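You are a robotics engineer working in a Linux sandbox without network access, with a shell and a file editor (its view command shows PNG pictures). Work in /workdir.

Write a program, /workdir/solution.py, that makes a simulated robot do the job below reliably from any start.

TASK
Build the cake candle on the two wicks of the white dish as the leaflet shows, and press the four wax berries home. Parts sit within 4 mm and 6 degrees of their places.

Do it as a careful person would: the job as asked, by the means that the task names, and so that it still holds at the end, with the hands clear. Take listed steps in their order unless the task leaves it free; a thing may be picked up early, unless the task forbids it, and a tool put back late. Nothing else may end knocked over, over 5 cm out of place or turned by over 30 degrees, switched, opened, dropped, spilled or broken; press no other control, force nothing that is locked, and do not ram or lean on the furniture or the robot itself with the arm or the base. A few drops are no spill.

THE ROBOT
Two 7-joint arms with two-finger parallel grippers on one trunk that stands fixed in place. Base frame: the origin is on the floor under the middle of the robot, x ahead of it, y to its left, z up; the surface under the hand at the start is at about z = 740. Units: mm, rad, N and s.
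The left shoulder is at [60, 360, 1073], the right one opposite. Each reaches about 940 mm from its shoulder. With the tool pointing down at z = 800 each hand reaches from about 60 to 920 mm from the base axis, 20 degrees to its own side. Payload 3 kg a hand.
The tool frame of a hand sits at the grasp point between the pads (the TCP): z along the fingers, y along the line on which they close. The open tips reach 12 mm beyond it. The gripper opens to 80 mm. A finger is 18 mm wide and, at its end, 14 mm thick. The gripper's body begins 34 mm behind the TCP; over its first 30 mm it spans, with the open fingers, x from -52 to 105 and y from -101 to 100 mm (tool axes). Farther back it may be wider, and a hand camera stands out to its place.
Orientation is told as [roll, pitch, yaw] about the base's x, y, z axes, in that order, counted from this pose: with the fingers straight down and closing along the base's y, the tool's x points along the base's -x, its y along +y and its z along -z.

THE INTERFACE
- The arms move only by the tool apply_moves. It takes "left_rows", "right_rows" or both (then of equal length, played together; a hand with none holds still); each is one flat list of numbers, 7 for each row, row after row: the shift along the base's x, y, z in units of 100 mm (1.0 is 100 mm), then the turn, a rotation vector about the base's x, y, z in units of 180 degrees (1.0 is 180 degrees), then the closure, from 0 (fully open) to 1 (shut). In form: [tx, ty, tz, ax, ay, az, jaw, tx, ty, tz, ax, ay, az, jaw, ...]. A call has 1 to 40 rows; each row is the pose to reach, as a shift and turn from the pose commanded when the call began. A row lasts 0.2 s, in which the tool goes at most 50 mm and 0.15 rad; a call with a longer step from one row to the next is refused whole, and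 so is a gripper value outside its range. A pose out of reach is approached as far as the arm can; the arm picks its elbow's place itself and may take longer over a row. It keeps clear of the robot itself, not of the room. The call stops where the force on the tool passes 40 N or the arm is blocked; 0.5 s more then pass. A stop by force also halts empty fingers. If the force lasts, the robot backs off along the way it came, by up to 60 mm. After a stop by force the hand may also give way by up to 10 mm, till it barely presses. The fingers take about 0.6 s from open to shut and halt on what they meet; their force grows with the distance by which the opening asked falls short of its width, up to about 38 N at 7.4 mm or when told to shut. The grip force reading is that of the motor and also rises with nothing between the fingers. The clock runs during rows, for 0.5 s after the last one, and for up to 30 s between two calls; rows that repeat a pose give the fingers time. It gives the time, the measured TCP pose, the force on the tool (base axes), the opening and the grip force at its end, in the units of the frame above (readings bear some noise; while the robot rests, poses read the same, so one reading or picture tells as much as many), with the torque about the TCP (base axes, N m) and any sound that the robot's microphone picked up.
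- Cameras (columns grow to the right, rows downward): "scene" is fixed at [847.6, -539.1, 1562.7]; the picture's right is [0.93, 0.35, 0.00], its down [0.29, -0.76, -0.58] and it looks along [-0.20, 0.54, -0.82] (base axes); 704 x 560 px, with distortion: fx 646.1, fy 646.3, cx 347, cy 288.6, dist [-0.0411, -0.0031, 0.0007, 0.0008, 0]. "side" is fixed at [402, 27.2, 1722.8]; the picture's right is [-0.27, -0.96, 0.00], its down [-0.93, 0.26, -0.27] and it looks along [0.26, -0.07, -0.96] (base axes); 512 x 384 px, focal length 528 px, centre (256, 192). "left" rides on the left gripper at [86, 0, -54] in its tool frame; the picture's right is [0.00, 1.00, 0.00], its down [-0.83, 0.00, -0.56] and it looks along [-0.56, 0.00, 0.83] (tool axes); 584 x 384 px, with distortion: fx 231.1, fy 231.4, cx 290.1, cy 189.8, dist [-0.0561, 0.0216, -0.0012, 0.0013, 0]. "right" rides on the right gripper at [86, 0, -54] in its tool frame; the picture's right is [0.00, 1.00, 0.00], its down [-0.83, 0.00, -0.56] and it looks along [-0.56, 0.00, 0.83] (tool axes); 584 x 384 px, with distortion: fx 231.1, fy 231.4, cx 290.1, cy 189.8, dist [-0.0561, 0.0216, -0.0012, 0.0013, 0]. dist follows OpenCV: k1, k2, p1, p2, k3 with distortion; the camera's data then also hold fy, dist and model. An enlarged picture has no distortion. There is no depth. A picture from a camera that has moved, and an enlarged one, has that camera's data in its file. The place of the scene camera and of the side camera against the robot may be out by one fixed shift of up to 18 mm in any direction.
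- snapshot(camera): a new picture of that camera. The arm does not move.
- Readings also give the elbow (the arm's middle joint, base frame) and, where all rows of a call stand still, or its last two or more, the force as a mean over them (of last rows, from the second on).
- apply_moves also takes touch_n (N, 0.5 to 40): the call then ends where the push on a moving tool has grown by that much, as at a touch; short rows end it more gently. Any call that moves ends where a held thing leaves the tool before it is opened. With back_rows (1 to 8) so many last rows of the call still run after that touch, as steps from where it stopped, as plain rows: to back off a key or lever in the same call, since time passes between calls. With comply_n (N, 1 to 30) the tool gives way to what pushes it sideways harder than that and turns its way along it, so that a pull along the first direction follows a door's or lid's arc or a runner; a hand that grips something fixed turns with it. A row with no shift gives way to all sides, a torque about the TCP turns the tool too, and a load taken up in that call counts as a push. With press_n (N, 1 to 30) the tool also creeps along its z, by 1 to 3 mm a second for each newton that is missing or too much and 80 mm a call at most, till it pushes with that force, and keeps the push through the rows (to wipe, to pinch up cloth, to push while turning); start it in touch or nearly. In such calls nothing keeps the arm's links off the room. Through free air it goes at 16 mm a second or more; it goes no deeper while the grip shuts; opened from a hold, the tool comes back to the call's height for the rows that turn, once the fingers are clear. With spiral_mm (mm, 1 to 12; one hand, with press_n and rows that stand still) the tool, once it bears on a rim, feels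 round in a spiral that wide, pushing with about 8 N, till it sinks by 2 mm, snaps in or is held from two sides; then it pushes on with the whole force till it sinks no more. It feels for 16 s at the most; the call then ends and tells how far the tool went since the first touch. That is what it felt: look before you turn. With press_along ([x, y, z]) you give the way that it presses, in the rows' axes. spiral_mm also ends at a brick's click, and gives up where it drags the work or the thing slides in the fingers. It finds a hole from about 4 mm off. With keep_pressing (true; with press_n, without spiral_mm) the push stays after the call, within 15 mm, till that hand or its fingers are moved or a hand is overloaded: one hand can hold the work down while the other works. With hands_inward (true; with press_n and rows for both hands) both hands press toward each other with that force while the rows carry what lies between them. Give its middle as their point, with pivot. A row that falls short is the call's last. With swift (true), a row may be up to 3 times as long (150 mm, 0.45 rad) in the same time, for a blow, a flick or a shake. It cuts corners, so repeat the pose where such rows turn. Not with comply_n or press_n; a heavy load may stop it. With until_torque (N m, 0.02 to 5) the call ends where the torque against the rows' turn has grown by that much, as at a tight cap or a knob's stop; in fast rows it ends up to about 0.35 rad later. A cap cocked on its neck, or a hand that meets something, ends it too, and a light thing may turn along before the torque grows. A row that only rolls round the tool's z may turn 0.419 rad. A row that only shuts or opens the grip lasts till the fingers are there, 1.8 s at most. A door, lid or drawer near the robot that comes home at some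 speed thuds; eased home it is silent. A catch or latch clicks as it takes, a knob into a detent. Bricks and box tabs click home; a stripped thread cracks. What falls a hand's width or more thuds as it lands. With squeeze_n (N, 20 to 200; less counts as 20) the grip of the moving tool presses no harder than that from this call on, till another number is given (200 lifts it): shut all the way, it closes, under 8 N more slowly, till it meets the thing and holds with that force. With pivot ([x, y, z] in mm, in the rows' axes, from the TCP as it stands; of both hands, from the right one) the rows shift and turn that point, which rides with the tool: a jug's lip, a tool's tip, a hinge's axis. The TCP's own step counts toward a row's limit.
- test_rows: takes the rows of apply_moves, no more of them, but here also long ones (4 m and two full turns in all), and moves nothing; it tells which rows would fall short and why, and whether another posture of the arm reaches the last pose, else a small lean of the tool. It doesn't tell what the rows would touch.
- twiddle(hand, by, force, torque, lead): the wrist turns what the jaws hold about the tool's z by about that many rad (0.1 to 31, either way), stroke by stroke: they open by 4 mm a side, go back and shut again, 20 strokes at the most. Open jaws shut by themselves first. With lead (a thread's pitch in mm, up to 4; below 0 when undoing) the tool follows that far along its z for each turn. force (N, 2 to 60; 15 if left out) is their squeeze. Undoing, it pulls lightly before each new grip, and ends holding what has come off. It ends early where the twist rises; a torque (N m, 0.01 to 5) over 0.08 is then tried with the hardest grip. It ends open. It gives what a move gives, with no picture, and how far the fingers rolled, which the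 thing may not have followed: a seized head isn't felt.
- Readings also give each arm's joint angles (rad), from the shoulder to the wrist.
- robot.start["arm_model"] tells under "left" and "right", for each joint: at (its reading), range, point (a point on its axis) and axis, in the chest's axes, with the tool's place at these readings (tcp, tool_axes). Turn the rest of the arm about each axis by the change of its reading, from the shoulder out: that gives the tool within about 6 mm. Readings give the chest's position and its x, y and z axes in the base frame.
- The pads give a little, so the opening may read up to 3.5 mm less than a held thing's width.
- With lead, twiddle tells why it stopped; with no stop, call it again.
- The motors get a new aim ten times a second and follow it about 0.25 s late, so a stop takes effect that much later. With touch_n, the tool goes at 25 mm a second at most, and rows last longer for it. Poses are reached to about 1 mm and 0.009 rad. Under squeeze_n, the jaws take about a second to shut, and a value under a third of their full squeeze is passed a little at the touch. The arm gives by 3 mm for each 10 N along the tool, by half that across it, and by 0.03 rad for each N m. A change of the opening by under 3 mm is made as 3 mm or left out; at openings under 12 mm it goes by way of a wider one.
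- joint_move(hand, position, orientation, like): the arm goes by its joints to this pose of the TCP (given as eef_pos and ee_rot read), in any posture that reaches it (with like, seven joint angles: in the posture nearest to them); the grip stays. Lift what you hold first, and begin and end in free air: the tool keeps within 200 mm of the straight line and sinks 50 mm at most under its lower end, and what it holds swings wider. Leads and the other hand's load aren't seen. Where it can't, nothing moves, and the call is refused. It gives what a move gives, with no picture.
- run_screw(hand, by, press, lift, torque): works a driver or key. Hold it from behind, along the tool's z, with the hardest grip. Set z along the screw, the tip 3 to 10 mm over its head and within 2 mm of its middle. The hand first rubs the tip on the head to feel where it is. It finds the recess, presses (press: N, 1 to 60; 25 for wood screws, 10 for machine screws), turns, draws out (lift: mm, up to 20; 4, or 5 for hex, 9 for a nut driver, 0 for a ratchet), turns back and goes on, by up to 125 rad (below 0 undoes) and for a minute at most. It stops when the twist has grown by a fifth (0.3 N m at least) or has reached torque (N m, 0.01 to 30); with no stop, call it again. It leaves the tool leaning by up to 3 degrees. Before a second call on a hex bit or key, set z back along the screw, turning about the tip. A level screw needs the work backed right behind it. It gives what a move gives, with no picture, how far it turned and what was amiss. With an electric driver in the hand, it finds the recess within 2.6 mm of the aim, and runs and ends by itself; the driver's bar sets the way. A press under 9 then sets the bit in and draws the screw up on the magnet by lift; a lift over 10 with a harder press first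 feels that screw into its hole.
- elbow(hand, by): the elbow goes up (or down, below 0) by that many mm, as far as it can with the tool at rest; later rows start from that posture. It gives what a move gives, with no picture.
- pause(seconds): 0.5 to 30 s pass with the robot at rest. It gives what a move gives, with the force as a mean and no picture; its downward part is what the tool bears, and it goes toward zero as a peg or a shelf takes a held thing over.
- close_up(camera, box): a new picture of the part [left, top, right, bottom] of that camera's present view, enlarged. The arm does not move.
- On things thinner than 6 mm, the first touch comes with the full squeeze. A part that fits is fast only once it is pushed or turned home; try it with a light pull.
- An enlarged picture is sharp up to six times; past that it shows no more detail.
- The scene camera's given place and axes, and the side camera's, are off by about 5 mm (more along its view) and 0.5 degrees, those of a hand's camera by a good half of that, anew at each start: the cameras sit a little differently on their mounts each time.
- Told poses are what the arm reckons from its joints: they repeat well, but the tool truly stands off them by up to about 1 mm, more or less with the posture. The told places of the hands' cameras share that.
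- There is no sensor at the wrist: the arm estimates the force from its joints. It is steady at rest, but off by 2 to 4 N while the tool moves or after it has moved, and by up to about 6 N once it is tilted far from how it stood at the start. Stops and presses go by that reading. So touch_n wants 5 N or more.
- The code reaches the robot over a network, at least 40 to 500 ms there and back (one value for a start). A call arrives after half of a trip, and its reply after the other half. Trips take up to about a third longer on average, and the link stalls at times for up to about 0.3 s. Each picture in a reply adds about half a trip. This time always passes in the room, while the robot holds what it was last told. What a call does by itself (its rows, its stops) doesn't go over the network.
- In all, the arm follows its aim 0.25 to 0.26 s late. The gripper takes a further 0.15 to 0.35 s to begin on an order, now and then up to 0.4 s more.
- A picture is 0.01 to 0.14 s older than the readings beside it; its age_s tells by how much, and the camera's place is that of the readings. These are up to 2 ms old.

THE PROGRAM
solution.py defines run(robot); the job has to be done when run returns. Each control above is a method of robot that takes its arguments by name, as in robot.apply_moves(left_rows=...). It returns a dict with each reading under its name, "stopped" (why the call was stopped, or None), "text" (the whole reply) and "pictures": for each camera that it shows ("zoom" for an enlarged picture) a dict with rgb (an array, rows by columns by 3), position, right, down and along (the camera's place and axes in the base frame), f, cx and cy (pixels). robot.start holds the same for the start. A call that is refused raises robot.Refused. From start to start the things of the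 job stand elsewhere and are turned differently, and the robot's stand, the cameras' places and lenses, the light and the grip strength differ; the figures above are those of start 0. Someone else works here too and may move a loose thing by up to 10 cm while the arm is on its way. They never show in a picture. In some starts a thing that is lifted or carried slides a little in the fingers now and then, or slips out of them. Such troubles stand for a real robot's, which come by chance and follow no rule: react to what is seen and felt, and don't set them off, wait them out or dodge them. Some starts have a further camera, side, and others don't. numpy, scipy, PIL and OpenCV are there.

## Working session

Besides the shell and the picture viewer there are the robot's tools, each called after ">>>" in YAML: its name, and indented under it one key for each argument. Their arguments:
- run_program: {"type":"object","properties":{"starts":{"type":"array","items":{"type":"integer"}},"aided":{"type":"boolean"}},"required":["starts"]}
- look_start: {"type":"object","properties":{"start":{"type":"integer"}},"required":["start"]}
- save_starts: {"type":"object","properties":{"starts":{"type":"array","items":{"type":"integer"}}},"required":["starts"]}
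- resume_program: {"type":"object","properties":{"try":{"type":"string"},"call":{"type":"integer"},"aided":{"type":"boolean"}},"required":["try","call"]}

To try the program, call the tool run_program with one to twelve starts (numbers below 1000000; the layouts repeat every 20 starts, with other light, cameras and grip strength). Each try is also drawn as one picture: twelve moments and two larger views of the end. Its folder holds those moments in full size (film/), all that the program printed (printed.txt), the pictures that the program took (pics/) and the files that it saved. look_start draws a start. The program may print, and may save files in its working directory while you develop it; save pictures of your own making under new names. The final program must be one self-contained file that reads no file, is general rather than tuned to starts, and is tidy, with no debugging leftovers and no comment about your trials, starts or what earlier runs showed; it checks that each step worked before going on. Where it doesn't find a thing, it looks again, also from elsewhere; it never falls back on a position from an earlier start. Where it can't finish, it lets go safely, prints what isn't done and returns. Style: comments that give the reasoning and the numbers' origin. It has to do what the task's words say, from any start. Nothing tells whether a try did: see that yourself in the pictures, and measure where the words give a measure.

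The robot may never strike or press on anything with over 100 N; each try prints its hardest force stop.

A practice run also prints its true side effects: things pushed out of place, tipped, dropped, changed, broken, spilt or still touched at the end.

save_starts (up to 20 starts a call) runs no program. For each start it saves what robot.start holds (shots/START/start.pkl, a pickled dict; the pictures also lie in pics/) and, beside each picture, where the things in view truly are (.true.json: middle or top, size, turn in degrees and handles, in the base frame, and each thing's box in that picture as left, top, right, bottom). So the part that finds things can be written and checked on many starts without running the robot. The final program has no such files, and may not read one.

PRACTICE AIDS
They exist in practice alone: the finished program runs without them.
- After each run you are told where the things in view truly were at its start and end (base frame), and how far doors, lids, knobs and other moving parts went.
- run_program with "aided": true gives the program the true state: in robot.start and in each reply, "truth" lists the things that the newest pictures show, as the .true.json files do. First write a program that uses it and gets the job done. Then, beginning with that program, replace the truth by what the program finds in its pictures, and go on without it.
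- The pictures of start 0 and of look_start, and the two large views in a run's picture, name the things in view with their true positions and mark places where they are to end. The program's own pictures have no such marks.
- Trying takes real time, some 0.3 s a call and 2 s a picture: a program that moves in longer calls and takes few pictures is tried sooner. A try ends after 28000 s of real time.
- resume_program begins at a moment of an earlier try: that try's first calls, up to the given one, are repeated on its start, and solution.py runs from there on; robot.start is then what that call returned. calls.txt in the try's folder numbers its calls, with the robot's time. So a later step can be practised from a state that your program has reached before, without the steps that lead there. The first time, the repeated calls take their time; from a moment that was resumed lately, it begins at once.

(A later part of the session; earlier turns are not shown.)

```bash
cd /workdir; cat src/d_fit.py src/e_find.py
```

```text
# ---------------------------------------------------------------------------------------------
# Measuring: a part's outline is laid over the pictures and moved till it fits
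# ---------------------------------------------------------------------------------------------
def slab(size, rings, corner=4.5):
    """A block with rounded corners, from rings of (inset, height) over its underside's middle."""
    points = []
    for (inset, z), quarter, step in product(rings, range(4), range(4)):
        angle = (quarter + step / 3) * np.pi / 2
        sign = np.sign([np.cos((quarter + 0.5) * np.pi / 2), np.sin((quarter + 0.5) * np.pi / 2)])
        centre = sign * (np.array(size) / 2 - corner - inset)
        points.append([*(centre + corner * np.array([np.cos(angle), np.sin(angle)])), z])
    return np.array(points)


def lathe(profile):
    """A round solid about the z axis, from (z, radius) pairs."""
    angles = np.arange(24) * np.pi / 12
    return np.array([[r * np.cos(a), r * np.sin(a), z] for z, r in profile for a in angles])


# Each shape is a list of convex pieces. The cream is a plate with a rim of beads; its shape spans their crowns.
SHAPES = {kind: [slab(LAYER, [(0, 0), (0, thickness)])] for kind, thickness in THICKNESS.items()}
BEAD = lathe([(5 + 5 * np.sin(angle), 5.2 * np.cos(angle)) for angle in np.linspace(-1.2, 1.2, 7)])
SHAPES["cream"] = [np.vstack([slab(LAYER, [(3, 0), (3, 10)], 3)] + [BEAD + (x, y, 0) for x in (-55, 55) for y in (-20, 20)])]
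SHAPES["dish"] = [slab(DISH, [(0.5, 2), (0, 4), (0, 7), (1.5, DISH_TOP)], 5)]
SHAPES["block"] = [slab(BLOCK[:2], [(0, 0), (0, BLOCK[2])])]
TOP_FACES = {kind: [slab(LAYER, [(0, THICKNESS[kind])])] for kind in THICKNESS if kind != "cream"}
SHAPES.update({kind: [lathe(profile), lathe(PEG)] for kind, profile in PROFILE.items()})
# A finger pad's outline as its own camera sees it, from the middle of its gripping face.
SHAPES["pad"] = [np.array([[side * x, y, z] for side in (1, -1) for y in (0.6, 9.4)
                           for x, z in ((9.45, -5.3), (9.45, 6.2), (8.7, 9.1), (6.55, 11.25), (3.65, 12))])]


@cache
def surface_points(kind):
    points = np.vstack(SHAPES[kind])
    if kind in PROFILE:
        return points
    (x, y, top) = points.max(0)
    return np.array(list(product(np.linspace(-x, x, int(x / 2.5)), np.linspace(-y, y, int(y / 2.5)), (top / 3, top))))


@dataclass(eq=False)
class Part:
    kind: str
    pose: np.ndarray       # of a slab: its underside's middle, x along it; of a berry: z to the tip
    inverted: bool = False     # only the icing has a wrong way up

    @property
    def place(self):
        return self.pose[:3, 3]

    @property
    def is_berry(self):
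        return self.kind in PROFILE

    @property
    def lies_flat(self):
        """Whether a layer rests on the table alone. The lowest thing to lean on is the dish's rim."""
        return self.surface()[:, 2].max() < TABLE + THICKNESS[self.kind] + DISH_TOP - 1.5

    def surface(self):
        """Points on it, close enough together that no finger passes between them."""
        return put(self.pose, surface_points(self.kind))

    def hides(self, points, eye):
        """Whether its bounding box lies between the eye and any of these points."""
        shape, lines = np.vstack(SHAPES[self.kind]), put(inv(self.pose), np.linspace(points, eye, 100))
        return np.all((lines > shape.min(0)) & (lines < shape.max(0)), -1).any()

    def solids(self, margin=0.0):
        """The convex pieces in the base frame, each blown up by the margin."""
        return [put(self.pose, piece + margin * np.sign(piece - piece.mean(0))) for piece in SHAPES[self.kind]]


def outline(view, pieces, pose):
    """Points of convex pieces on their common outline in a view, with pixels and outward normals."""
    found, hulls = [], []
    for piece in pieces:
        pixels = view.pixels(put(pose, piece)).astype(np.float32)
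        order = cv2.convexHull(pixels, returnPoints=False)[:, 0]
        order = np.r_[order, order[0]]
        run = np.r_[0, np.cumsum(norm(np.diff(pixels[order], axis=0), axis=1))]
        stops = np.linspace(0, run[-1], int(np.clip(run[-1] / 4, 24, 140)), endpoint=False)
        points, ahead = [np.stack([np.interp(stops + lead, run, piece[order, k]) for k in range(3)], 1) for lead in (0, 0.5)]
        here = view.pixels(put(pose, points))
        tangents = unit(view.pixels(put(pose, ahead)) - here)
        found.append((points, here, tangents[:, ::-1] * (1, -1)))
        hulls.append(pixels[order])
    bare = [[all(cv2.pointPolygonTest(hull, tuple(pixel), True) < -2 for k, hull in enumerate(hulls) if k != own)
             for pixel in found[own][1]] for own in range(len(found))]
    return [np.vstack([piece[column][keep] for piece, keep in zip(found, bare)]) for column in range(3)]


def likeness(view, kind, solids=()):
    """1 where a view has the part's colour, -1 where not, 0 where the hand or a solid is before it."""
    return (2 * view.mask(kind).astype(np.float32) - 1) * view.clear(solids)


def cover(part, views, likes):
    """The square mm of its own colour that a part covers in the views, less those of other colours."""
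    return sum(like[view.covered(part.solids()) > 0].sum() / view.scale(part.place) ** 2 for view, like in zip(views, likes))


class Trace:
    """Where a part's outline truly runs in a view, within a reach (mm) of where it is expected."""

    def __init__(self, view, like, kind, pose, reach):
        points, pixels, normals = outline(view, TOP_FACES.get(kind, SHAPES[kind]), pose)
        if kind == "cream":            # only at the crowns, 10 mm apart, does it reach its shape's outline
            beads = points[:, :2] + (55, 20)
            points[:, :2] -= np.where(np.abs(points[:, :2]) < (55, 20), wrap(beads, 10), 0)
            pixels = view.pixels(put(pose, points))
        scale = view.scale(put(pose, points))
        span = int(np.clip(reach * np.median(scale), 3, 90)) + 4
        steps = np.arange(-span, span + 1.0)
        lines = view.sample(pixels[:, None] + steps[:, None] * normals[:, None], like)
        seen = np.all(lines[:, span - 4:span + 5] != 0, 1)
        # Going outward, the part ends where the longest run of its colour ends.
        total = np.cumsum(lines - 1e-3, axis=1)
        end = np.argmax(total - np.minimum.accumulate(total, axis=1), axis=1)
        near = np.take_along_axis(lines, np.clip(end[:, None] + np.arange(-3, 5), 0, 2 * span), 1)
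        good = (near[:, :3].mean(1) > 0.3) & (near[:, -3:].mean(1) < -0.3) & (end >= 3) & (end < 2 * span - 3)
        shift = steps[end] + 0.5
        if kind in TOP_FACES:
            # Where a side shows beyond the top's edge, only its shade marks that edge. It is
            # taken once the other edges have brought the outline close.
            side = np.sum((view.pixels(put(pose, points * (1, 1, 0))) - pixels) * normals, 1)
            shift[side > 1] = 0
            good = np.where(side > 1, (side > 4) & (reach < 2.5) & seen & (lines[:, span - 3] > 0), good)
            seen &= (side <= 1) | (side > 4)
        # The colour test shifts a blurred edge a little; the steepest change of colour does not.
        fine = shift[:, None] + np.arange(-3.5, 4, 0.5)
        colours = view.sample(pixels[:, None] + fine[..., None] * normals[:, None])
        weight = np.sum((colours[:, 2:] - colours[:, :-2]) ** 2, axis=2) ** 2 + 1e-6
        shift = np.sum(weight * fine[:, 1:-1], 1) / weight.sum(1)
        self.view, self.points, self.normals, self.scale = view, points[good], normals[good], scale[good]
        self.pixels = (pixels + shift[:, None] * normals)[good]
        self.visible = np.count_nonzero(seen | good)

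    def misfit(self, pose, camera=None):
        """By how many mm the outline at this pose passes each traced point."""
        return np.sum((self.view.pixels(put(pose, self.points), camera) - self.pixels) * self.normals, 1) / self.scale


def fit(kind, guess, views, slack, reach=8.0, solids=(), holder=None):
    """The pose that fits these views best, and the share of the visible outline that agrees with it.

    slack tells how far the pose may be from the guess, along and about its own axes (mm, rad).
    The pose of a part that a hand holds is given and returned in that hand's frame.
    """
    likes = [likeness(view, kind, solids) for view in views]
    slack = np.array(slack, float)
    # Knobbly outlines may run a little inside or outside the shape; one view cannot tell that from distance.
    swell = 0.0 if kind in TOP_FACES else 0.5 if kind in PROFILE else 0.1 if len(views) == 1 else 1.0
    state = np.zeros(10)

    def pose_of(state):
        return guess @ frame(state[:3] * slack[:3], state[3:6] * slack[3:])

    def shown(state):
        """The part's pose for each view. The two arms' told poses disagree by up to 2 mm."""
        if holder is None:
            return [pose_of(state)] * len(views)
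        return [frame(2 * state[7:] * (view.hand is not holder)) @ view.tools[holder] @ pose_of(state) for view in views]

    def errors(state):
        return [trace.misfit(pose) + swell * state[6] for trace, pose in zip(traces, shown(state))]

    for width in np.maximum([reach, reach * 0.6, reach * 0.3, 1.5, 1.0], 1.0):
        traces = [Trace(view, like, kind, pose, width) for view, like, pose in zip(views, likes, shown(state))]
        state = least_squares(lambda s: np.r_[tamed(np.concatenate(errors(s)), width / 2), s], state, max_nfev=8).x
    agreeing = sum(np.count_nonzero(np.abs(error) < 1 + 1 / trace.scale) for trace, error in zip(traces, errors(state)))
    return pose_of(state), agreeing / max(sum(trace.visible for trace in traces), 24)


def tamed(errors, width):
    """Errors whose squares grow only slowly beyond the width, so that stray ones count for little."""
    return np.sign(errors) * width * np.sqrt(np.log1p((errors / width) ** 2))


def calibrate(hand, views, parts):
    """Finds how the camera truly sits on the hand, and with that where these flat parts lie.

    It is the one mount with which all views agree on the parts and show the pads in their places.
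    """
    sightings = [(view, likeness(view, part.kind), k) for view in views for k, part in enumerate(parts) if view.shows(part.place)]
    pads = [(view, 2 * view.mask("pad").astype(np.float32) - 1, view.tool @ flat(0, 0, 0, turn) @ frame((0, view.opening / 2, 0)))
            for view in views for turn in (0, np.pi)]
    state = np.zeros(6 + 3 * len(parts))

    def unpack(state):
        mount = hand.told_mount @ frame(state[:3], state[3:6] / 200)
        return mount, [part.pose @ flat(x, y, 0, turn / 50) for part, (x, y, turn) in zip(parts, state[6:].reshape(-1, 3))]

    for reach in (12, 8, 4, 2, 1.5):
        hand.mount, poses = unpack(state)
        traces = [(Trace(view, like, parts[k].kind, poses[k], reach), k) for view, like, k in sightings]
        pad_traces = [(Trace(view, like, "pad", pose, reach * 0.7), pose) for view, like, pose in pads]

        def misfit(state):
            mount, poses = unpack(state)
            errors = [trace.misfit(poses[k], trace.view.tool @ mount) for trace, k in traces]
            errors += [2 * trace.misfit(pose, trace.view.tool @ mount) for trace, pose in pad_traces]
            return np.r_[tamed(np.concatenate(errors), reach / 4), state / 10]

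        state = least_squares(misfit, state, max_nfev=6).x
    hand.mount, poses = unpack(state)
    for part, pose in zip(parts, poses):
        part.pose = pose


# ---------------------------------------------------------------------------------------------
# Finding: the views vote on a map of the table
# ---------------------------------------------------------------------------------------------
CELL = 3.0
MAP_CORNER = np.array([270.0, -510.0])      # the map covers what the hands can reach
GRID = np.stack(np.meshgrid(np.arange(260), np.arange(340), indexing="ij"), -1) * CELL + MAP_CORNER


def cells(z):
    return np.dstack([GRID, np.full(GRID.shape[:2], z)])


def votes(views, images, points, quorum=1):
    """For each point, the mean of what the images (1, -1, or 0 for no say) show there; less where few have a say."""
    said = np.array([view.sample(view.pixels(points), image) for view, image in zip(views, images)])
    return said.sum(0) / np.maximum(np.abs(said).sum(0), quorum)


def footprint(part, margin=0.0):
    """The map's cells under a part."""
    mask = np.zeros(GRID.shape[:2], np.uint8)
    indices = np.round((np.vstack(part.solids(margin))[:, :2] - MAP_CORNER) / CELL).astype(np.int32)
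    return cv2.fillConvexPoly(mask, cv2.convexHull(indices[:, ::-1].copy()), 1) > 0


def best_rectangle(said, size, hollow):
    """The rectangle that is fullest, but for its hollow, and has least round it: score (to 1.5) and pose."""
    offsets = np.stack(np.meshgrid(*[np.arange(-36, 37) * CELL] * 2, indexing="ij"), -1)
    best = (-np.inf, None)
    for yaw in np.radians(np.arange(0, 180, 4)):
        local = np.abs(offsets @ flat(0, 0, 0, yaw)[:2, :2])
        outside = np.max(local - np.array(size) / 2, -1)
        inner, ring = (outside < -1) & np.any(2 * local >= hollow, -1), (outside > 2) & (outside < 12)
        scores = cv2.filter2D(said, -1, inner / inner.sum() - 0.5 * ring / ring.sum(), borderType=cv2.BORDER_CONSTANT)
        cell = np.unravel_index(np.argmax(scores), scores.shape)
        if scores[cell] > best[0]:
            best = (scores[cell], flat(*GRID[cell], TABLE, yaw))
    return best


def find_slab(views, kind, barred, least, neutral=()):
    """A layer or the dish outside the barred cells, if it has the least score. Neutral colours count neither way."""
    images = [likeness(view, kind) for view in views]
    for (view, image), colour in product(zip(views, images), neutral):
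        image[view.mask(colour)] = 0
    # Of the dish only the rim counts, which the cake leaves bare.
    size, hollow, top = (DISH, np.add(LAYER, 12), DISH_TOP) if kind == "dish" else (LAYER, (0, 0), THICKNESS[kind])
    score, pose = best_rectangle(np.where(barred, -0.3, votes(views, images, cells(TABLE + top))), size, hollow)
    note('slab', kind, score, pose[:2, 3])
    return Part(kind, pose) if score > least else None


def fallen_layers(views, kind, floor, borders, solids):
    """Guesses at a layer that rests on something: it fills room in which nearly all views show its colour."""
    likes = [likeness(view, kind, solids) for view in views]
    room = np.array([cells(z) for z in np.arange(floor + 3, TABLE + 120, 6)])
    labels, _ = ndimage.label(np.array([votes(views, likes, points, 4) > 0.7 for points in room]) & ~borders.in_leaflet(room))
    guesses = []
    for label in np.flatnonzero(np.bincount(labels.ravel())[1:] * 6 * CELL ** 2 > 15000) + 1:      # a quarter of a layer
        blob = room[labels == label]
        along = np.linalg.eigh(np.cov(blob.T))[1][:, -1]
        middle = axes(blob.mean(0), along, across(UP, along))
        poses = [middle @ frame((shift, 0, 0), (roll, 0, 0)) @ frame((0, 0, -THICKNESS[kind] / 2))
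                 for shift in range(-30, 31, 10) for roll in np.radians(range(-90, 91, 15))]
        guesses += sorted(poses, key=lambda pose: cover(Part(kind, pose), views, likes))[-3:]
    return guesses


def berry_spots(view, kind):
    """The pixels in the middle of the blobs that have a berry's colour and about its size."""
    mask = cv2.morphologyEx(view.mask(kind) * view.clear(), cv2.MORPH_CLOSE, np.ones((3, 3)))
    count, _, stats, middles = cv2.connectedComponentsWithStats(mask)
    if count < 2:
        return np.zeros((0, 2))
    # A berry shows about 300 square mm; the margins allow for slant and for a berry on the cake.
    area = stats[1:, cv2.CC_STAT_AREA] / view.scale(view.on_plane(middles[1:], TABLE + 10)) ** 2
    return middles[1:][(area > 70) & (area < 1100)]


def find_berries(views, kind, screens):
    """Where the rays to blobs of this colour cross, the best supported first: the point and the views that see it.

    Over half of the views have to agree, not counting those in which one of these parts screens the point.
    """
    rays = [(view, view.rays(spots)) for view in views if len(spots := berry_spots(view, kind))]
    clear = {view: view.clear() for view in views}
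    found = []
    for (one, these), (two, those) in combinations(rays, 2):
        for this, that in product(these, those):
            lengths = np.linalg.lstsq(np.c_[this, -that], two.eye - one.eye, rcond=None)[0]
            ends = one.eye + lengths[0] * this, two.eye + lengths[1] * that
            point = np.mean(ends, 0)
            on_map = np.all((point > (*MAP_CORNER, TABLE + 2)) & (point < (*GRID[-1, -1], TABLE + WICK_TOP + 10)))
            if on_map and this @ that < 0.98 and norm(ends[0] - ends[1]) < 6:
                misses = np.array([norm(np.cross(point - view.eye, directions), axis=1).min() for view, directions in rays])
                found.append((np.sum(np.maximum(7 - misses, 0)), np.count_nonzero(misses < 7), point))
    berries = []
    for _, agreeing, point in sorted(found, key=lambda entry: -entry[0]):
        if all(norm(point - other) > 15 for other, _ in berries):
            seeing = [view for view in views if view.sample(view.pixels(point[None]), clear[view])[0]
                      and not any(part.hides(point, view.eye) for part in screens)]
            if len(seeing) > 1 and agreeing > 0.55 * len(seeing):
                berries.append((point, seeing))
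    return berries


def berry_near(views, kind, point, others=()):
    """The middle of the berry that these close views show within 25 mm of the point, but for these other solids."""
    rows, sums = [np.eye(3) * 0.02], [point * 0.02]        # with one view, the distance stays as it was
    for view in views:
        scale = view.scale(point)
        blobs = ndimage.binary_fill_holes(ndimage.binary_closing(view.mask(kind), iterations=2))       # glints leave cracks
        # Wearing 3.5 mm off the blob takes away the peg and parts berries that touch.
        body = cv2.distanceTransform(blobs.astype(np.uint8), cv2.DIST_L2, 3) > 3.5 * scale
        middles = cv2.connectedComponentsWithStats(body * (1 - view.covered(others)))[3][1:]
        misses = norm(middles - view.pixels(point), axis=1) / scale
        if misses.min(initial=99) > 25:
            raise Trouble(f"the {kind} is not where it was")
        ray = view.rays(middles[np.argmin(misses)])[0]
        rows.append(np.eye(3) - np.outer(ray, ray))
        sums.append(rows[-1] @ view.eye)
    return np.linalg.lstsq(np.vstack(rows), np.concatenate(sums), rcond=None)[0]


def lying_berry(views, kind, point, *known):
    """The pose of the berry at this point, and how well it agrees: it is tried in all directions."""
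    likes = [np.maximum(likeness(view, kind), -0.4) for view in views]     # masks err on the small side

    def merit(pose):
        return cover(Part(kind, pose), views, likes)

    # From upright: a blackberry rests at 87 degrees and a strawberry at 114; either may lean or stand.
    guesses = [flat(*point, heading) @ frame(turn=(0, tilt, 0))
               for heading in np.radians(np.arange(0, 360, 20)) for tilt in np.radians([20, 55, 87, 114, 160])]
    fits = [fit(kind, guess, views, (4, 4, 4, 0.4, 0.4, 0), 5) for guess in (*sorted(guesses, key=merit)[-3:], *known)]
    pose, agreement = max(fits, key=lambda found: merit(found[0]))
    return raised(pose, max(0, TABLE - Part(kind, pose).surface()[:, 2].min())), agreement


PATCH = np.stack(np.meshgrid(*[np.arange(-40, 41) / 4] * 2, 0, indexing="ij"), -1)[:, :, 0]     # 16 points to a square mm


def hole_near(view, place, see_through=False):
    """The middle of the hole within 6 mm of this pose's origin, in its xy plane; or None.

    It is dark, unless the camera looks right through it at another colour.
    """
    colours = view.sample(view.pixels(put(place, PATCH))) + 1
    shades = np.log(colours / np.percentile(colours, 70, axis=(0, 1)))
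    labels, count = ndimage.label((shades[..., 1] < -0.6) | see_through & ((np.ptp(shades, axis=2) > 0.3) | (shades[..., 1] > 0.5)))
    for hole in sorted((PATCH[labels == k + 1] for k in range(count)), key=len, reverse=True):
        if 4 < len(hole) / 16 < 70 and norm(hole.mean(0)) < 6:      # square mm: the holes are 4 and 6 mm wide
            note('hole', hole.mean(0), len(hole) / 16)
            return hole.mean(0)
    return None


def is_upside_down(view, pose):
    """Whether the icing shows its underside. Only there are its wick holes countersunk, wider than the sockets."""
    radius = norm(PATCH, axis=2)

    def mouth(along):
        green = view.sample(view.pixels(put(pose, PATCH + (along, 0, THICKNESS[ORDER[-1]]))))[..., 1]
        return np.count_nonzero((radius < 6) & (green < 0.88 * np.median(green[(radius > 6) & (radius < 8)])))

    note('mouths', [mouth(along) / 16 for along in (*WICKS, -13, 13)])
    return sum(mouth(along) for along in WICKS) > sum(mouth(along) for along, _ in SOCKETS[:2])


def lengthwise(view, kind, pose):
    """How far a layer lies along its x from this pose, by its end or its hole toward +x; 0 if neither shows."""
    shifts, top = np.arange(-16, 16, 0.25), THICKNESS[kind]

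    def steps(z):
        """The change of colour over 1.5 mm about each shift, averaged across the layer beside its holes."""
        points = put(pose, [[(LAYER[0] / 2 + shift, y, z) for y in range(-18, 19) if abs(y) > 5] for shift in shifts])
        shade = np.log(view.sample(view.pixels(points)) + 3).mean(1)
        return norm(shade[6:] - shade[:-6], axis=1)

    if kind in TOP_FACES and view.shows(put(pose, (LAYER[0] / 2 + 16, 0, top))):
        # The top's edge may be only a step of a tenth in shade. Unlike a shadow, it has the outline right beyond it.
        edge, beyond = steps(top), steps(0 if put(inv(pose), view.eye)[0] > LAYER[0] / 2 else top)
        peaks = np.flatnonzero((edge > 0.08) & (edge == ndimage.maximum_filter(edge, 5)) & (ndimage.maximum_filter(beyond, 11) > 0.25))
        return shifts[peaks[0] + 3] if len(peaks) else 0
    for shift in (0, 10, -10):
        bore = pose @ frame((WICKS[1] + shift, 0, top - 2))       # under a chamfer 2 mm deep
        hole = hole_near(view, bore, unit(view.eye - bore[:3, 3]) @ bore[:3, 2] > 0.9)
        if hole is not None:
            return shift + hole[0]
    return 0


def table_images(views, parts):
    """1 where a view shows bare table or one of the parts, -1 where it shows something else."""
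    solids = [solid for part in parts for solid in part.solids(5)]
    return [(2 * (view.mask("wood") | view.mask("mat") | view.covered(solids)).astype(np.float32) - 1) * view.clear() for view in views]


class Borders:
    """The table's near edge, and the leaflets that stand like tents in a row along its far side."""

    SIDEWAYS = np.arange(-540, 541, CELL)

    def __init__(self, views):
        images, middle = table_images(views, []), np.abs(GRID[0, :, 1]) < 300
        bare, xs, ys = votes(views, images, cells(TABLE))[:, middle], GRID[:, 0, 0], GRID[0, middle, 1]
        self.near = np.median(xs[np.argmin(np.cumsum(bare[:100] + 0.3, axis=0), 0)])
        # The cake's leaflet hides the table over more than half of this width, from one straight line on.
        far = xs[150 + np.argmax(np.cumsum(bare[150:], axis=0), 0)]
        lines = product(np.arange(-0.2, 0.2, 0.01), xs[150:230])
        slope, x = max(lines, key=lambda line: np.sum(np.maximum(5 - np.abs(far - line[0] * ys - line[1]), 0)))
        self.foot = flat(x, 0, TABLE, -np.arctan(slope))
        # Beside it parts may lie behind that line, as far back as a third of the views see the table.
        depths = np.arange(0, LEAFLET[1], CELL)
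        strip = put(self.foot, [[(depth, aside, 0) for aside in self.SIDEWAYS] for depth in depths])
        seen = ndimage.uniform_filter(votes(views, images, strip), (5, 1))
        spans = [np.abs(self.SIDEWAYS - centre) < LEAFLET[0] / 2 + 3 for centre in np.arange(-300, 301, CELL)]
        self.depths = ndimage.median_filter(np.max(depths[:, None] * (seen > -0.3), axis=0), 9)
        self.depths[min(spans, key=lambda span: seen[2:4, span].sum())] = 0
        # The other leaflets are the white patches at the row's ends. They may stand before the line.
        white = votes(views, [likeness(view, "white") for view in views], strip - 90 * self.foot[:3, 0]) > 0.7
        for rows, columns in ndimage.find_objects(ndimage.label(ndimage.binary_opening(white, np.ones((4, 4))))[0]):
            if np.abs(self.SIDEWAYS[columns]).max() > 430:
                self.depths[columns] = np.minimum(self.depths[columns], depths[rows.start] - 90)
        note('leaflet', x, slope, self.SIDEWAYS[min(spans, key=lambda span: seen[2:4, span].sum())].mean())

    def beyond_foot(self, points):
        return put(inv(self.foot), points)[..., 0]

    def in_leaflet(self, points):
        local = put(inv(self.foot), points)
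        return local[..., 0] > np.interp(local[..., 1], self.SIDEWAYS, self.depths) - 4

    def surface(self):
        """Points on the leaflets' two sheets. They lean by 20 degrees; 17 are on the safe side."""
        feet = np.c_[self.depths, self.SIDEWAYS, np.zeros(len(self.depths))]
        slope = np.tan(np.radians(17))
        return np.vstack([put(self.foot, feet + (x, 0, z)) for z in np.arange(0, LEAFLET[2] + 12, 8) for x in (z * slope, LEAFLET[1] - z * slope)])


def find_blocks(views):
    """The berry block has the table's colour, so it is known by its row of four dark holes."""
    images = []
    for view in views:
        green = view.colours[..., 2]
        dark = cv2.morphologyEx(green, cv2.MORPH_BLACKHAT, np.ones((9, 9))) > 0.3
        images.append((2 * cv2.dilate(dark.astype(np.float32), np.ones((3, 3))) - 1) * view.clear())
    labels, _ = ndimage.label(votes(views, images, cells(TABLE + BLOCK[2])) > 0.2)
    holes = np.array([GRID[patch].mean((0, 1)) for patch in ndimage.find_objects(labels) if max(labels[patch].shape) < 7])
    blocks = []
    for a, b in combinations(holes, 2):
        if abs(norm(b - a) - 3 * BLOCK_PITCH) < 4 and all(norm(holes - a - (b - a) * k / 3, axis=1).min() < 3.5 for k in (1, 2)):
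            blocks.append(Part("block", flat(*(a + b) / 2, TABLE, np.arctan2(*(b - a)[::-1]))))
    return blocks


def find_clutter(views, parts, borders):
    """Points that fill the other things: the room through which nearly no view sees the table."""
    images = table_images(views, parts)
    for view, image in zip(views, images):
        rows, columns = np.nonzero(image < 0)
        spots = view.on_plane(np.c_[columns, rows], TABLE)
        image[rows, columns] *= (spots[:, 0] > borders.near + 6) & (borders.beyond_foot(spots) < -8)    # not floor or leaflet
    points = []
    for z in TABLE + np.arange(6, 64, 8):                                     # the tape gun is 58 high
        points.append(cells(z + 3)[ndimage.binary_opening(votes(views, images, cells(z)) < -0.6, np.ones((3, 3)))])
    return np.vstack(points)
```

```bash
cd /workdir; cat src/f_scene.py; sed -n 1,380p src/g_job.py
```

```text
# ---------------------------------------------------------------------------------------------
# What stands where
# ---------------------------------------------------------------------------------------------
class Scene:
    """The latest knowledge of the table, and how much room it leaves a hand."""

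    def __init__(self):
        self.dish = None
        self.stacked = 0               # layers of ORDER that are on the wicks
        self.seated = []               # entries of SOCKETS whose berry is in ...
        self.pressed = []              # ... and has snapped home
        self.loose = []                # layers and berries that lie about
        self.blocks = []
        self.clutter = np.zeros((0, 3))    # points on all other things
        self.borders = None

    def seat(self, level):
        """Where the layer with this index belongs."""
        return raised(self.dish.pose, DISH_TOP + sum(THICKNESS[kind] for kind in ORDER[:level]))

    def socket(self, along):
        """Where the berry at this place along the icing belongs."""
        return self.seat(len(ORDER)) @ frame((along, 0, -BASE))

    def cake(self):
        """What is on the dish."""
        return ([Part(kind, self.seat(level)) for level, kind in enumerate(ORDER[:self.stacked])]
                + [Part(kind, self.socket(along)) for along, kind in self.seated])

    def seated_solids(self):
        """The berries on the cake. A loose one that touches them would blend into them in a picture."""
        return [solid for part in self.cake() if part.is_berry for solid in part.solids(2)]

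    def wicks(self):
        return put(self.dish.pose, [(along, 0, z) for along in WICKS for z in np.arange(WICK_TOP, DISH_TOP, -4)])

    def obstacles(self, but=None):
        parts = [self.dish] + self.cake() + self.loose
        return np.vstack([self.clutter, self.wicks()] + [part.surface() for part in parts if part is not but])

    def neighbours(self, part, within):
        """The loose parts that come this close to a part, the nearest first."""
        surface = KDTree(part.surface())
        gaps = {other: surface.query(other.surface())[0].min() for other in self.loose if other is not part}
        return sorted((other for other in gaps if gaps[other] < within), key=gaps.get)

    def room(self, pose, opening, obstacles, load=None):
        """A hand's least distance from the obstacles (30 at most), and from the table."""
        boxes = hand_boxes(opening)
        if load is not None:
            held = np.vstack(load.solids())
            boxes = np.r_[boxes, [np.c_[held.min(0), held.max(0)]]]
        points = put(pose, np.vstack([corners(box) for box in boxes]))
        close = np.all((obstacles > points.min(0) - 30) & (obstacles < points.max(0) + 30), 1)
        local = put(inv(pose), obstacles[close])
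        outside = np.maximum(np.maximum(boxes[:, None, :, 0] - local, local - boxes[:, None, :, 1]), 0)
        return norm(outside, axis=2).min(initial=30), points[:, 2].min() - TABLE

    def free_spots(self, radius):
        """Places on the table with this much room round them, the roomiest first."""
        obstacles = self.obstacles()
        spots = cells(TABLE)[::5, ::5].reshape(-1, 3)
        spots = spots[(spots[:, 0] > self.borders.near + 60) & (self.borders.beyond_foot(spots) < -100) & (np.abs(spots[:, 1]) < 300), :2]
        to_any = KDTree(obstacles[:, :2]).query(spots)[0]
        # The palm is 101 mm to either side and 46 mm over the finger tips.
        to_tall = KDTree(obstacles[obstacles[:, 2] > TABLE + 30, :2]).query(spots)[0]
        merit = np.minimum(to_any, radius + 35) + 0.4 * np.minimum(to_tall, 140) - 0.04 * norm(spots - (550, 0), axis=1)
        merit += 0.2 * np.minimum(spots[:, 0] - self.borders.near, 180)       # a berry that slips may bounce 100 mm
        return [spots[k] for k in np.argsort(-merit) if to_any[k] > radius]

    def has_grown(self, views, share):
        """Whether the next layer's colour shows over this share of where its top face belongs."""
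        if self.stacked == len(ORDER):
            return False
        kind = ORDER[self.stacked]
        face = put(self.seat(self.stacked), slab(LAYER, [(5, THICKNESS[kind])]))
        shown = np.concatenate([view.mask(kind)[view.covered([face]) * view.clear() > 0] for view in views])
        note('face', kind, shown.mean())
        return np.count_nonzero(shown) > share * len(shown)

    def update(self, views):
        """Finds the dish and the loose layers roughly."""
        self.borders = Borders(views)
        barred = self.borders.in_leaflet(cells(TABLE))
        if self.dish is None:
            dish = find_slab(views, "dish", barred, 0.65)
        else:          # layers may now cover much of it, but it is within 10 cm of where it was
            far = norm(GRID - self.dish.place[:2], axis=2) > DISH[0] / 2 + 130
            dish = find_slab(views, "dish", barred | far, 0.35, set(ORDER[:self.stacked + 1]) - {"cream"})
        if dish is None:
            raise Missing("the dish does not show")
        if self.dish is not None and abs(wrap(yaw_of(dish.pose) - yaw_of(self.dish.pose))) > np.pi / 2:
            dish.pose = dish.pose @ flat(0, 0, 0, np.pi)        # keeps the sockets' sides as they were
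        self.dish, self.loose = dish, []
        barred |= footprint(dish, 3)
        for kind in ORDER[self.stacked:]:
            layer = find_slab(views, kind, barred, 0.8)
            if layer is not None:
                self.loose.append(layer)
                barred |= footprint(layer, -3)

    def masking(self, part, pose):
        """The solids that reach high enough to hide a part at this pose, or that share its colour."""
        lowest = put(pose, surface_points(part.kind))[:, 2].min()
        taller = [other for other in self.cake() + [berry for berry in self.loose if berry.is_berry] if other.surface()[:, 2].max() > lowest]
        white = [other for other in [self.dish] + self.cake() + self.loose if {part.kind, other.kind} <= {"cream", "dish"}]
        return [solid for other in taller + white if other is not part for solid in other.solids(2)]

    def fit_layer(self, layer, views, guesses, least):
        """Gives a layer the pose, free in all six ways, that agrees best near these guesses; if that is enough."""
        fits = [fit(layer.kind, guess, [view for view in views if view.shows(guess[:3, 3])], (6, 6, 6, 0.15, 0.15, 0.1), 8, self.masking(layer, guess))
                for guess in guesses]
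        fits = [(pose, agreement) for pose, agreement in fits if agreement > least and not self.borders.in_leaflet(pose[:3, 3])]
        if fits:
            layer.pose = max(fits, key=lambda found: found[1])[0]
            note('layer', layer.kind, len(guesses), layer.place, layer.pose[:3, 0], layer.pose[:3, 2], max(found[1] for found in fits), layer.lies_flat)
            if layer.lies_flat:
                layer.pose = flat(*layer.place[:2], TABLE, yaw_of(layer.pose))
        return bool(fits)

    def add_layers(self, views):
        """Measures the layers that lie flat, and looks for the others: one that was dropped may rest on anything."""
        self.loose = [layer for layer in self.loose if self.fit_layer(layer, views, [layer.pose], 0.75)]
        for kind in (Counter(ORDER[self.stacked:]) - Counter(layer.kind for layer in self.loose)).elements():
            layer, guesses = Part(kind, np.eye(4)), []
            for floor in (frame(TABLE * UP), self.seat(self.stacked)):       # the cake hides nothing that is on top of it
                guesses += fallen_layers(views, kind, floor[2, 3], self.borders, self.masking(layer, floor))
            if self.fit_layer(layer, views, guesses, 0.65):
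                self.loose.append(layer)
        # One that slipped over the wicks may have slid home by itself, or may hang on one of them.
        seat = self.seat(self.stacked)[:3, 3]
        over = [layer for layer in self.loose if norm((layer.place - seat)[:2]) < 45]
        if self.has_grown(views, 0.7) and all(norm(layer.place - seat) < 6 for layer in over):
            self.stacked += 1
            self.loose = [layer for layer in self.loose if layer not in over]

    def add_berries(self, views):
        """Finds the berries that are not yet seated; other red things are larger or lie off the table."""
        for view in views:
            view.before = self.seated_solids()
        for kind in PROFILE:
            found = [entry for entry in find_berries(views, kind, self.blocks + self.cake()) if not self.borders.in_leaflet(entry[0])]
            wanted = sum(entry[1] == kind and entry not in self.seated for entry in SOCKETS)
            for point, seeing in found[:wanted]:
                closest = sorted(seeing, key=lambda view: norm(view.eye - point))[:4]
                self.loose.append(Part(kind, lying_berry(closest, kind, point)[0]))

    def add_clutter(self, views):
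        self.blocks = find_blocks(views) or self.blocks         # a dropped layer may cover its holes
        blocks = [block.surface() for block in self.blocks]
        others = find_clutter(views, [self.dish] + self.cake() + self.loose, self.borders)
        self.clutter = np.vstack([*blocks, others, self.borders.surface()])


# ---------------------------------------------------------------------------------------------
# The job
# ---------------------------------------------------------------------------------------------
CRUISE = TABLE + 140       # with the TCP this high, a held part clears the finished cake
HOVER = 50.0               # the last look at a part is taken from this far over its grasp
LAYER_OPENING = 63.0       # leaves 6.5 mm to either side; neighbours may lie close
SLIDING_OPENING = 44.0     # both tips stay on a layer's top up to 20 mm off its middle
LAYER_SQUEEZE = 30.0
LAYER_READINGS = (45, 53)
BERRY_SQUEEZE = 20.0       # the least there is; the full 38 N crush a berry
BERRY_OPENING = 30.0
BERRY_READINGS = (14, 23)
SLOT = 8.0                 # between the peg's 5.4 mm and the base's 14.4 mm
# The tool's pose on an upright berry that leaves the base 2 mm clear of the tips; a berry's pose
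# on the sides of a level hand's fingers; and from where that hand's camera sees the peg level.
FROM_ABOVE = frame((0, 0, BASE + 2 + FINGER_TIP)) @ DOWN
RESTING = axes((BASE - FINGER_HALF, 0, 2), (0, 0, 1), (-1, 0, 0))
LOOKING_ON = frame((-85, 0, 60))
UNDER = 14.0               # that much lower, its fingers pass under the peg
# A search round the aim, in two rings of six: under a light touch a hole is found from 1.2 mm off.
ASIDES = [(0, 0)] + [(radius * np.cos(angle), radius * np.sin(angle)) for radius, first in ((1.6, 0), (2.9, 30))
                     for angle in np.radians(first + np.array([0, 180, 60, 240, 120, 300]))]
ATTEMPTS = 8
# Left-hand survey poses (position, yaw, pitch) that see the table's middle from five sides.
SURVEY = (((600, 170, 1000), 0, 12), ((660, 40, 990), 35, 0), ((660, 60, 980), -75, 25),
          ((590, 250, 990), -165, 34), ((560, 330, 980), -70, 5))
# Those added when a part is missing: they look behind the cake, at the near edge and to the side.
SEARCH = (((670, 260, 970), -70, 5), ((660, -20, 970), 60, 5), ((470, 120, 960), 0, 30), ((560, 380, 970), 40, 20))


@dataclass(eq=False)
class Grasp:
    cost: float            # about 1 for each thing that is a little awkward
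    hand: Hand
    pose: np.ndarray
    opening: float
    readings: tuple        # the least and the greatest opening that it may read when shut
    square: bool = False   # it lets a berry be stood up


def meeting_places():
    """Places in the air for both hands: for each, a level pose whose x points the way that it comes.

    The best lie far from the table's edge, where a thing that slips does not roll off it.
    """
    spots = sorted(product(range(480, 661, 20), range(-120, 121, 40)), key=lambda spot: abs(spot[1]) / 2 - spot[0])
    for height, spot, swing in product((160, 190, 220), spots, np.radians([10, 0])):
        yield {name: flat(*spot, TABLE + height, (swing - np.pi / 2) * side) for name, side in zip(HANDS, (1, -1))}


class Job:
    def __init__(self, robot):
        self.body = Body(robot)
        self.hands = self.body.hands
        self.scene = Scene()
        self.calibrated = self.up_to_date = self.searching = False

    # -- Getting about --------------------------------------------------------------------------
    def is_free(self, hand, pose, obstacles, margin, opening=None):
        room = self.scene.room(pose, opening or hand.opening, obstacles, hand.load)
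        return min(room) >= margin and np.isfinite(hand.strain(pose))

    def are_easy(self, poses, obstacles, opening):
        """Whether each of these hands is at ease in its pose, with room to spare."""
        return all(hand.strain(pose) < 0.2 and self.is_free(hand, pose, obstacles, 20, opening) for hand, pose in poses)

    def travel(self, hand, target, opening=None):
        """Goes straight up, across and straight down, by the way that strains the arm least."""
        start, obstacles = hand.pose, self.scene.obstacles()
        widest = max(hand.opening, opening or 0)
        middle = (530, np.clip((start[1, 3] + target[1, 3]) / 2, -250, 250), CRUISE)

        def stops(pose):
            """Between both ends the hand may stand upright, or turn over the table's middle."""
            upright = aim(pose[:3, 3], np.degrees(yaw_and_lean(pose)[0]))
            return [], [upright], [frame(middle, turn_of(pose))], [frame(middle, turn_of(upright))]

        def effort(way):
            return 0.15 * len(way) + max(hand.strain(pose) for pose in hand.path([at_least(pose, CRUISE) for pose in way], 60, 0.2))

        ways = [[start, *first, *second, target] for first, second in product(stops(start), stops(target))]
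        for way, z in product(sorted(ways, key=effort), CRUISE + np.array([0, 40, 100])):
            route = [at_least(pose, z) for pose in way]
            climb = len(hand.path(route[:1], 25))
            if all(self.is_free(hand, pose, obstacles, 10, widest) for pose in hand.path(route, 25)[climb:]) and hand.can(*route):
                hand.move(route[0])
                hand.move(*route[1:], target, opening=opening)
                return
        raise Trouble(f"the {hand.name} hand has no free way")

    def park(self, hand):
        """Out of the other hand's way and out of its pictures."""
        target = aim((440, 540 * hand.side, 1050))
        if gap(hand.pose, target)[0] < 10:
            return
        if self.scene.dish is None or hand.pose[2, 3] > CRUISE + 90 and hand.pose[0, 3] < 680:
            hand.move(target)
        else:
            self.travel(hand, target)
        hand.untwist()

    def stereo(self, hand, point, before=()):
        """Close-ups of a berry from either side of where the hand is, as far out as there is room."""
        here, obstacles, views = hand.pose, self.scene.obstacles(), []
        for side in (-1, 1):
            # Going back as well brings the berry out from behind the fingers.
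< truncated lines 261-273 >
... views = []
        for hand in self.hands:
            self.park(self.body.other(hand))
            own = []
            for (x, y, z), yaw, pitch in SURVEY + SEARCH * self.searching:
                hand.move(aim((x, y * hand.side, z), yaw * hand.side, pitch), opening=80)
                own.append(hand.snapshot())
            self.park(hand)
            hand.learn_wood(own)
            views += own
        scene = self.scene
        scene.update(views)
        if not self.calibrated:
            for hand in self.hands:
                calibrate(hand, [view for view in views if view.hand is hand], [scene.dish] + scene.loose)
            self.calibrated = True
            scene.update(views)
        dish = scene.dish
        dish.pose = fit("dish", dish.pose, [view for view in views if view.shows(dish.place)], (5, 5, 0, 0, 0, 0.1), 8, scene.masking(dish, dish.pose))[0]
        scene.add_layers(views)
        scene.add_berries(views)
        scene.add_clutter(views)

    def lying(self, kind):
        """The loose part of this kind that lies nearest to the dish."""
        parts = [part for part in self.scene.loose if part.kind == kind]
        if not parts:
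            raise Missing(f"no {kind} shows")
        return min(parts, key=lambda part: norm(part.place - self.scene.dish.place))

    # -- Taking up and setting down ---------------------------------------------------------------
    def choose(self, part, grasps):
        """The index of the least awkward grasp that the arm reaches and that has room."""
        obstacles, rated = self.scene.obstacles(part), []
        for index, grasp in sorted(enumerate(grasps), key=lambda entry: entry[1].cost):
            if np.isinf(grasp.cost) or (len(rated) > 5 and grasp.cost > min(rated)[0]):
                break
            hand = grasp.hand
            distance, angle = gap(hand.pose, raised(grasp.pose, HOVER))
            cost = grasp.cost + min(distance / 60 + 2 * angle, 0.8) + 0.1 * (hand.side * grasp.pose[1, 3] < 0)
            cost += hand.strain(grasp.pose) + hand.strain(at_least(grasp.pose, CRUISE))
            room, height = self.scene.room(grasp.pose, grasp.opening, obstacles) if np.isfinite(cost) else (0, 0)
            if room > 1.2 and height > 1.2:
                rated.append((cost + max(0, 8 - room) ** 2 / 16, index))
        for _, index in sorted(rated)[:12]:
            grasp = grasps[index]
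            self.park(self.body.other(grasp.hand))
            if grasp.hand.can(at_least(grasp.pose, CRUISE), grasp.pose):
                return index
        raise NoRoom(f"there is no room to take the {part.kind}")

    def measure(self, hand, part):
        """Looks closely at a lying part from over it."""
        scene = self.scene
        if part.is_berry:
            views = self.stereo(hand, part.place, scene.seated_solids())
            point = berry_near(views, part.kind, part.place, scene.seated_solids())
            for view, other in product(views, scene.blocks + scene.cake()):
                view.before += other.solids(1) if other.hides(around(point, 8), view.eye) else []
            pose, agreement = lying_berry(views, part.kind, point, part.pose)
        else:
            view = hand.snapshot()
            pose, agreement = fit(part.kind, part.pose, [view], (8, 8, 0.3, 0, 0, 0.15), 10, scene.masking(part, part.pose))
            part.inverted = part.kind == ORDER[-1] and is_upside_down(view, pose)
        note('measure', part.kind, pose[:3, 3], gap(pose, part.pose), np.degrees(np.arccos(pose[2, 2])), agreement)
        if agreement < 0.55:
            raise Trouble(f"the {part.kind} is not where it was")
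        part.pose = pose

    def take(self, part, grasps):
        """Takes up a part by the best of grasps(part), looking again when the hand is over it."""
        options = grasps(part)
        for _ in range(4):
            index = self.choose(part, options)
            planned = options[index]
            hand = planned.hand
            self.travel(hand, raised(planned.pose, HOVER), planned.opening)
            self.measure(hand, part)
            options = grasps(part)
            grasp = options[index]
            distance, angle = gap(planned.pose, grasp.pose)
            room, height = self.scene.room(grasp.pose, grasp.opening, self.scene.obstacles(part))
            if distance < 9 and angle < 0.3 and room > 0.8 and height > -0.5 and np.isfinite(hand.strain(grasp.pose)):
                break
        else:
            raise Trouble(f"the {part.kind} keeps looking different")
        grasp.pose = raised(grasp.pose, max(0, 1.2 - height))
        note('grasp', hand.name, grasp.cost, grasp.square, grasp.pose[:3, 3], np.degrees(yaw_and_lean(grasp.pose)[1]), self.scene.room(grasp.pose, grasp.opening, self.scene.obstacles(part)))
        # It comes down in the plane of its fingers.
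        hand.move(frame((HOVER - 15) * across(UP, grasp.pose[:3, 1])) @ grasp.pose, opening=grasp.opening)
        if hand.feel(grasp.pose) > 3:
            raise Trouble(f"the fingers met something on their way round the {part.kind}")
        hand.settle(grasp.pose)
        hand.shut(BERRY_SQUEEZE if part.is_berry else LAYER_SQUEEZE)
        reading = hand.opening
        note('shut', reading, hand.reading('finger_force'))
        if not grasp.readings[0] < reading < grasp.readings[1]:
            hand.open(grasp.opening)
            raise Trouble(f"the fingers shut to {reading:.0f} mm on the {part.kind}")
        hand.load = Part(part.kind, inv(hand.pose) @ part.pose)
        self.scene.loose.remove(part)
        hand.move(raised(hand.pose, 25), step=10)
        self.check_grip(hand)
        return grasp

    def check_grip(self, hand):
        if not hand.is_holding():
            raise Trouble(f"the {hand.load.kind} slipped out of the {hand.name} hand")

    def free_place(self, hand):
        """The hand's pose that has its load on a free part of the table."""
        load, obstacles = hand.load, self.scene.obstacles()
        # A layer is laid flat. A berry topples as it will, but has to lean for that: it can stand on its peg.
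        grip = aim((0, 0, 0), 0, 35 * (abs(load.pose[2, 2]) > 0.96)) if load.is_berry else inv(load.pose)
        lowest = put(grip, np.vstack([*load.solids(), corners(hand_boxes(0)[0], 1)]))[:, 2].min()
        yaws = sorted(np.radians(np.arange(0, 360, 30)), key=lambda yaw: gap(flat(0, 0, 0, yaw) @ grip, hand.pose)[1])
        for spot, yaw in product(self.scene.free_spots(24 if load.is_berry else 34)[:200], yaws):
            pose = flat(*spot, TABLE - lowest, yaw) @ grip
            if hand.strain(pose) < 0.5 and self.scene.room(pose, hand.opening + 12, obstacles, load)[0] > 7:
                return pose
        raise Trouble(f"there is no room to lay down the {load.kind}")

    def set_down(self, hand):
        """Lays down what the hand holds, feeling its way: something may have been moved there."""
        for _ in range(3):
            pose = self.free_place(hand)
            self.travel(hand, at_least(pose, CRUISE))
            short = hand.feel(pose)
            self.check_grip(hand)
            part = Part(hand.load.kind, hand.pose @ hand.load.pose)
            if short < 8:
                break
            self.scene.clutter = np.vstack([self.scene.clutter, part.surface() - short * UP])
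        else:
            raise Trouble(f"the {part.kind} finds no bare table")
        self.scene.loose.append(part)
        hand.open(hand.opening + 12)
        hand.move(raised(hand.pose, HOVER))
        return part

    def move_away(self, part):
        self.set_down(self.take(part, self.body_grasps if part.is_berry else self.layer_grasps).hand)

    def make_room(self, part):
        """Slides a hemmed-in layer free, or else takes away a neighbour that may be in a finger's way."""
        self.up_to_date = False
        if not part.is_berry:
            with suppress(NoRoom):
                return self.slide(part)
        for other in self.scene.neighbours(part, 60):
            with suppress(NoRoom):
                return self.move_away(other)
        raise NoRoom(f"there is no room to take the {part.kind}")

    # -- The layers -------------------------------------------------------------------------------
    def release(self, hand, grip, obstacles):
        """How the hand with this grip (its pose on the layer) best lets go: cost, turn and height.

        Under the palm the wicks' ends would meet the hand before the lowest layers are down, so
        those slide the last 30 mm or less, guided by the wicks.
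        """
        options = [(np.inf, 0, 0)]
        for turn in (0, np.pi):
            pose = self.scene.seat(self.scene.stacked) @ flat(0, 0, 0, turn) @ grip
            strain = hand.strain(pose) + hand.strain(at_least(pose, CRUISE))
            for lift in np.arange(0, 42 if np.isfinite(strain) else 0, 3):
                if self.scene.room(raised(pose, lift), LAYER_OPENING, obstacles)[0] > 1.5:
                    options.append((strain + lift / 60 + 0.02 * gap(pose, hand.pose)[1], turn, lift))
                    break
        return min(options)

    def layer_grasps(self, layer):
        """Grasps across the width. The tips end 2.5 mm over the underside, which is below the cream's beads.

        On a layer that rests on something they end as low as there is room, 5 mm under its top at least.
        """
        grasps, wicks, is_flat = [], self.scene.wicks(), layer.lies_flat
        tips = [2.5] if is_flat else np.arange(-3, THICKNESS[layer.kind] - 5, 2.7)
        for offset, pitch, tip, hand in product((0, 14, -14, 28, -28, 42, -42), (0, 12, -12, 24, -24), tips, self.hands):
            height = tip + FINGER_TIP * np.cos(np.radians(pitch)) + FINGER_HALF * abs(np.sin(np.radians(pitch)))
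            grip = aim((offset, 0, height), 0, pitch)
            # A hand that cannot reach the dish may still bring the layer nearer.
            cost = abs(offset) / 35 + abs(pitch) / 30 + (min(self.release(hand, grip, wicks)[0], 9) if is_flat else max(tip, 0) / 2)
            cost += 0.6 * ((grip @ hand.mount)[0, 3] > -LAYER[0] / 2)       # right under the camera, it would hide the dish
            grasps += [Grasp(cost, hand, layer.pose @ flat(0, 0, 0, turn) @ grip, LAYER_OPENING, LAYER_READINGS) for turn in (0, np.pi)]
        return grasps

    def slides(self, layer):
        """Free level ways (lists of poses) to where the layer can be taken, the shortest first."""
        scene, obstacles = self.scene, self.scene.obstacles(layer)
        near, level = obstacles[norm(obstacles - layer.place, axis=1) < 280], flat(*layer.place, yaw_of(layer.pose))

        def room(pose):
            """How far the layer is from what reaches above its underside, and from the table's edge."""
            local = put(inv(pose), near)
            beside = np.abs(local[(local[:, 2] > 2) & (local[:, 2] < 40), :2]) - np.array(LAYER) / 2
            return np.array([beside.max(1).min(initial=99), Part(layer.kind, pose).solids()[0][:, 0].min() - scene.borders.near])

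        least = np.minimum(room(layer.pose) - 1, 6)        # it may begin in touch with a neighbour, or over the edge
        steps = range(-135, 136, 15)
        for x, y, turn in sorted(product(steps, steps, np.radians(range(-90, 91, 30))), key=lambda way: norm(way[:2]) + 60 * abs(way[2]))[1:]:
            count = int(np.hypot(x, y) + 60 * abs(turn)) // 6 + 2
            way = [level @ flat(x * part, y * part, 0, turn * part) @ inv(level) @ layer.pose for part in np.linspace(0, 1, count)]
            end = flat(*way[-1][:2, 3], TABLE, yaw_of(way[-1]))        # off what it leans on, it sinks flat
            if room(end)[0] < 10 or any((room(pose) < least).any() for pose in way):
                continue
            grasps = [end @ aim((offset, 0, 2.5 + FINGER_TIP), yaw) for offset in (0, 28, -28) for yaw in (0, 180)]
            if any(min(hand.strain(pose) for hand in self.hands) < 0.7 and scene.room(pose, LAYER_OPENING, obstacles)[0] > 6 for pose in grasps):
                yield way

    def slide(self, layer):
        """Slides a layer out of a tight place with the finger tips on its top, the palm along it.

        The pads hold the wax better than the table does: under 8 N it follows within about 3 mm.
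        """
        obstacles, top = self.scene.obstacles(layer), THICKNESS[layer.kind]
        grips = [aim((offset, 0, top + FINGER_TIP), yaw, pitch) for pitch in (0, 20, -20, 40, -40) for offset in (0, 20, -20) for yaw in (90, -90)]

        def plan():
            for way in islice(self.slides(layer), 40):
                for grip, hand in product(grips, sorted(self.hands, key=lambda hand: norm(hand.shoulder - layer.place))):
                    poses = [pose @ grip for pose in way[::3] + way[-1:]]
                    lasts = [hand.posture(pose)[2] for pose in poses]
                    if np.ptp(lasts) < np.pi and all(hand.strain(pose) < 1 and self.is_free(hand, pose, obstacles, 3, SLIDING_OPENING) for pose in poses):
                        return hand, grip, way
            raise NoRoom(f"there is no room to slide the {layer.kind}")

        hand, grip, way = plan()
        self.park(self.body.other(hand))
        self.travel(hand, raised(way[0] @ grip, HOVER), SLIDING_OPENING)
        self.measure(hand, layer)
        if gap(layer.pose, way[0])[0] > 6:
            raise Trouble(f"the {layer.kind} is not where it was")
        if hand.feel(raised(way[0] @ grip, -4), 5) > 10:
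            raise Trouble(f"the fingers met something on their way to the {layer.kind}")
        start = hand.pose
        way = [pose @ inv(way[0]) @ start for pose in way[:1] + way]
        hand.play(way, press_n=8, press_along=[0, 0, -1])
        note('slid', put(way[-1] @ inv(start), layer.place), gap(hand.pose, way[-1]))
        hand.move(raised(hand.pose, HOVER), step=20)

    def sight_dish(self, hand, view):
        """Measures the dish anew, from what shows of it past the cake and the hand's load."""
        scene = self.scene
        hidden = [solid for part in scene.cake() for solid in part.solids(3)]
        if hand.load is not None:
            hidden += [put(view.tool, solid) for solid in hand.load.solids(2)]
        pose, agreement = fit("dish", scene.dish.pose, [view], (5, 5, 0.3, 0, 0, 0.1), 6, hidden)
        note('dish', pose[:3, 3], gap(pose, scene.dish.pose), agreement)
        if agreement < 0.55:
            return False
        scene.dish.pose = pose
        return True

    def look_past_layer(self, hand):
        """Checks on a dish that the held layer hides: from 240 mm, it shows whole 150 mm to one side.

        Seen so aslant it seems up to 4 mm farther off than it is, so only a larger change counts.
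        """
        dish, yaw = self.scene.dish, np.degrees(yaw_and_lean(hand.pose)[0])
        known = dish.pose
        for side in sorted((hand.pose[:3, 1], -hand.pose[:3, 1]), key=lambda side: side[0]):
```

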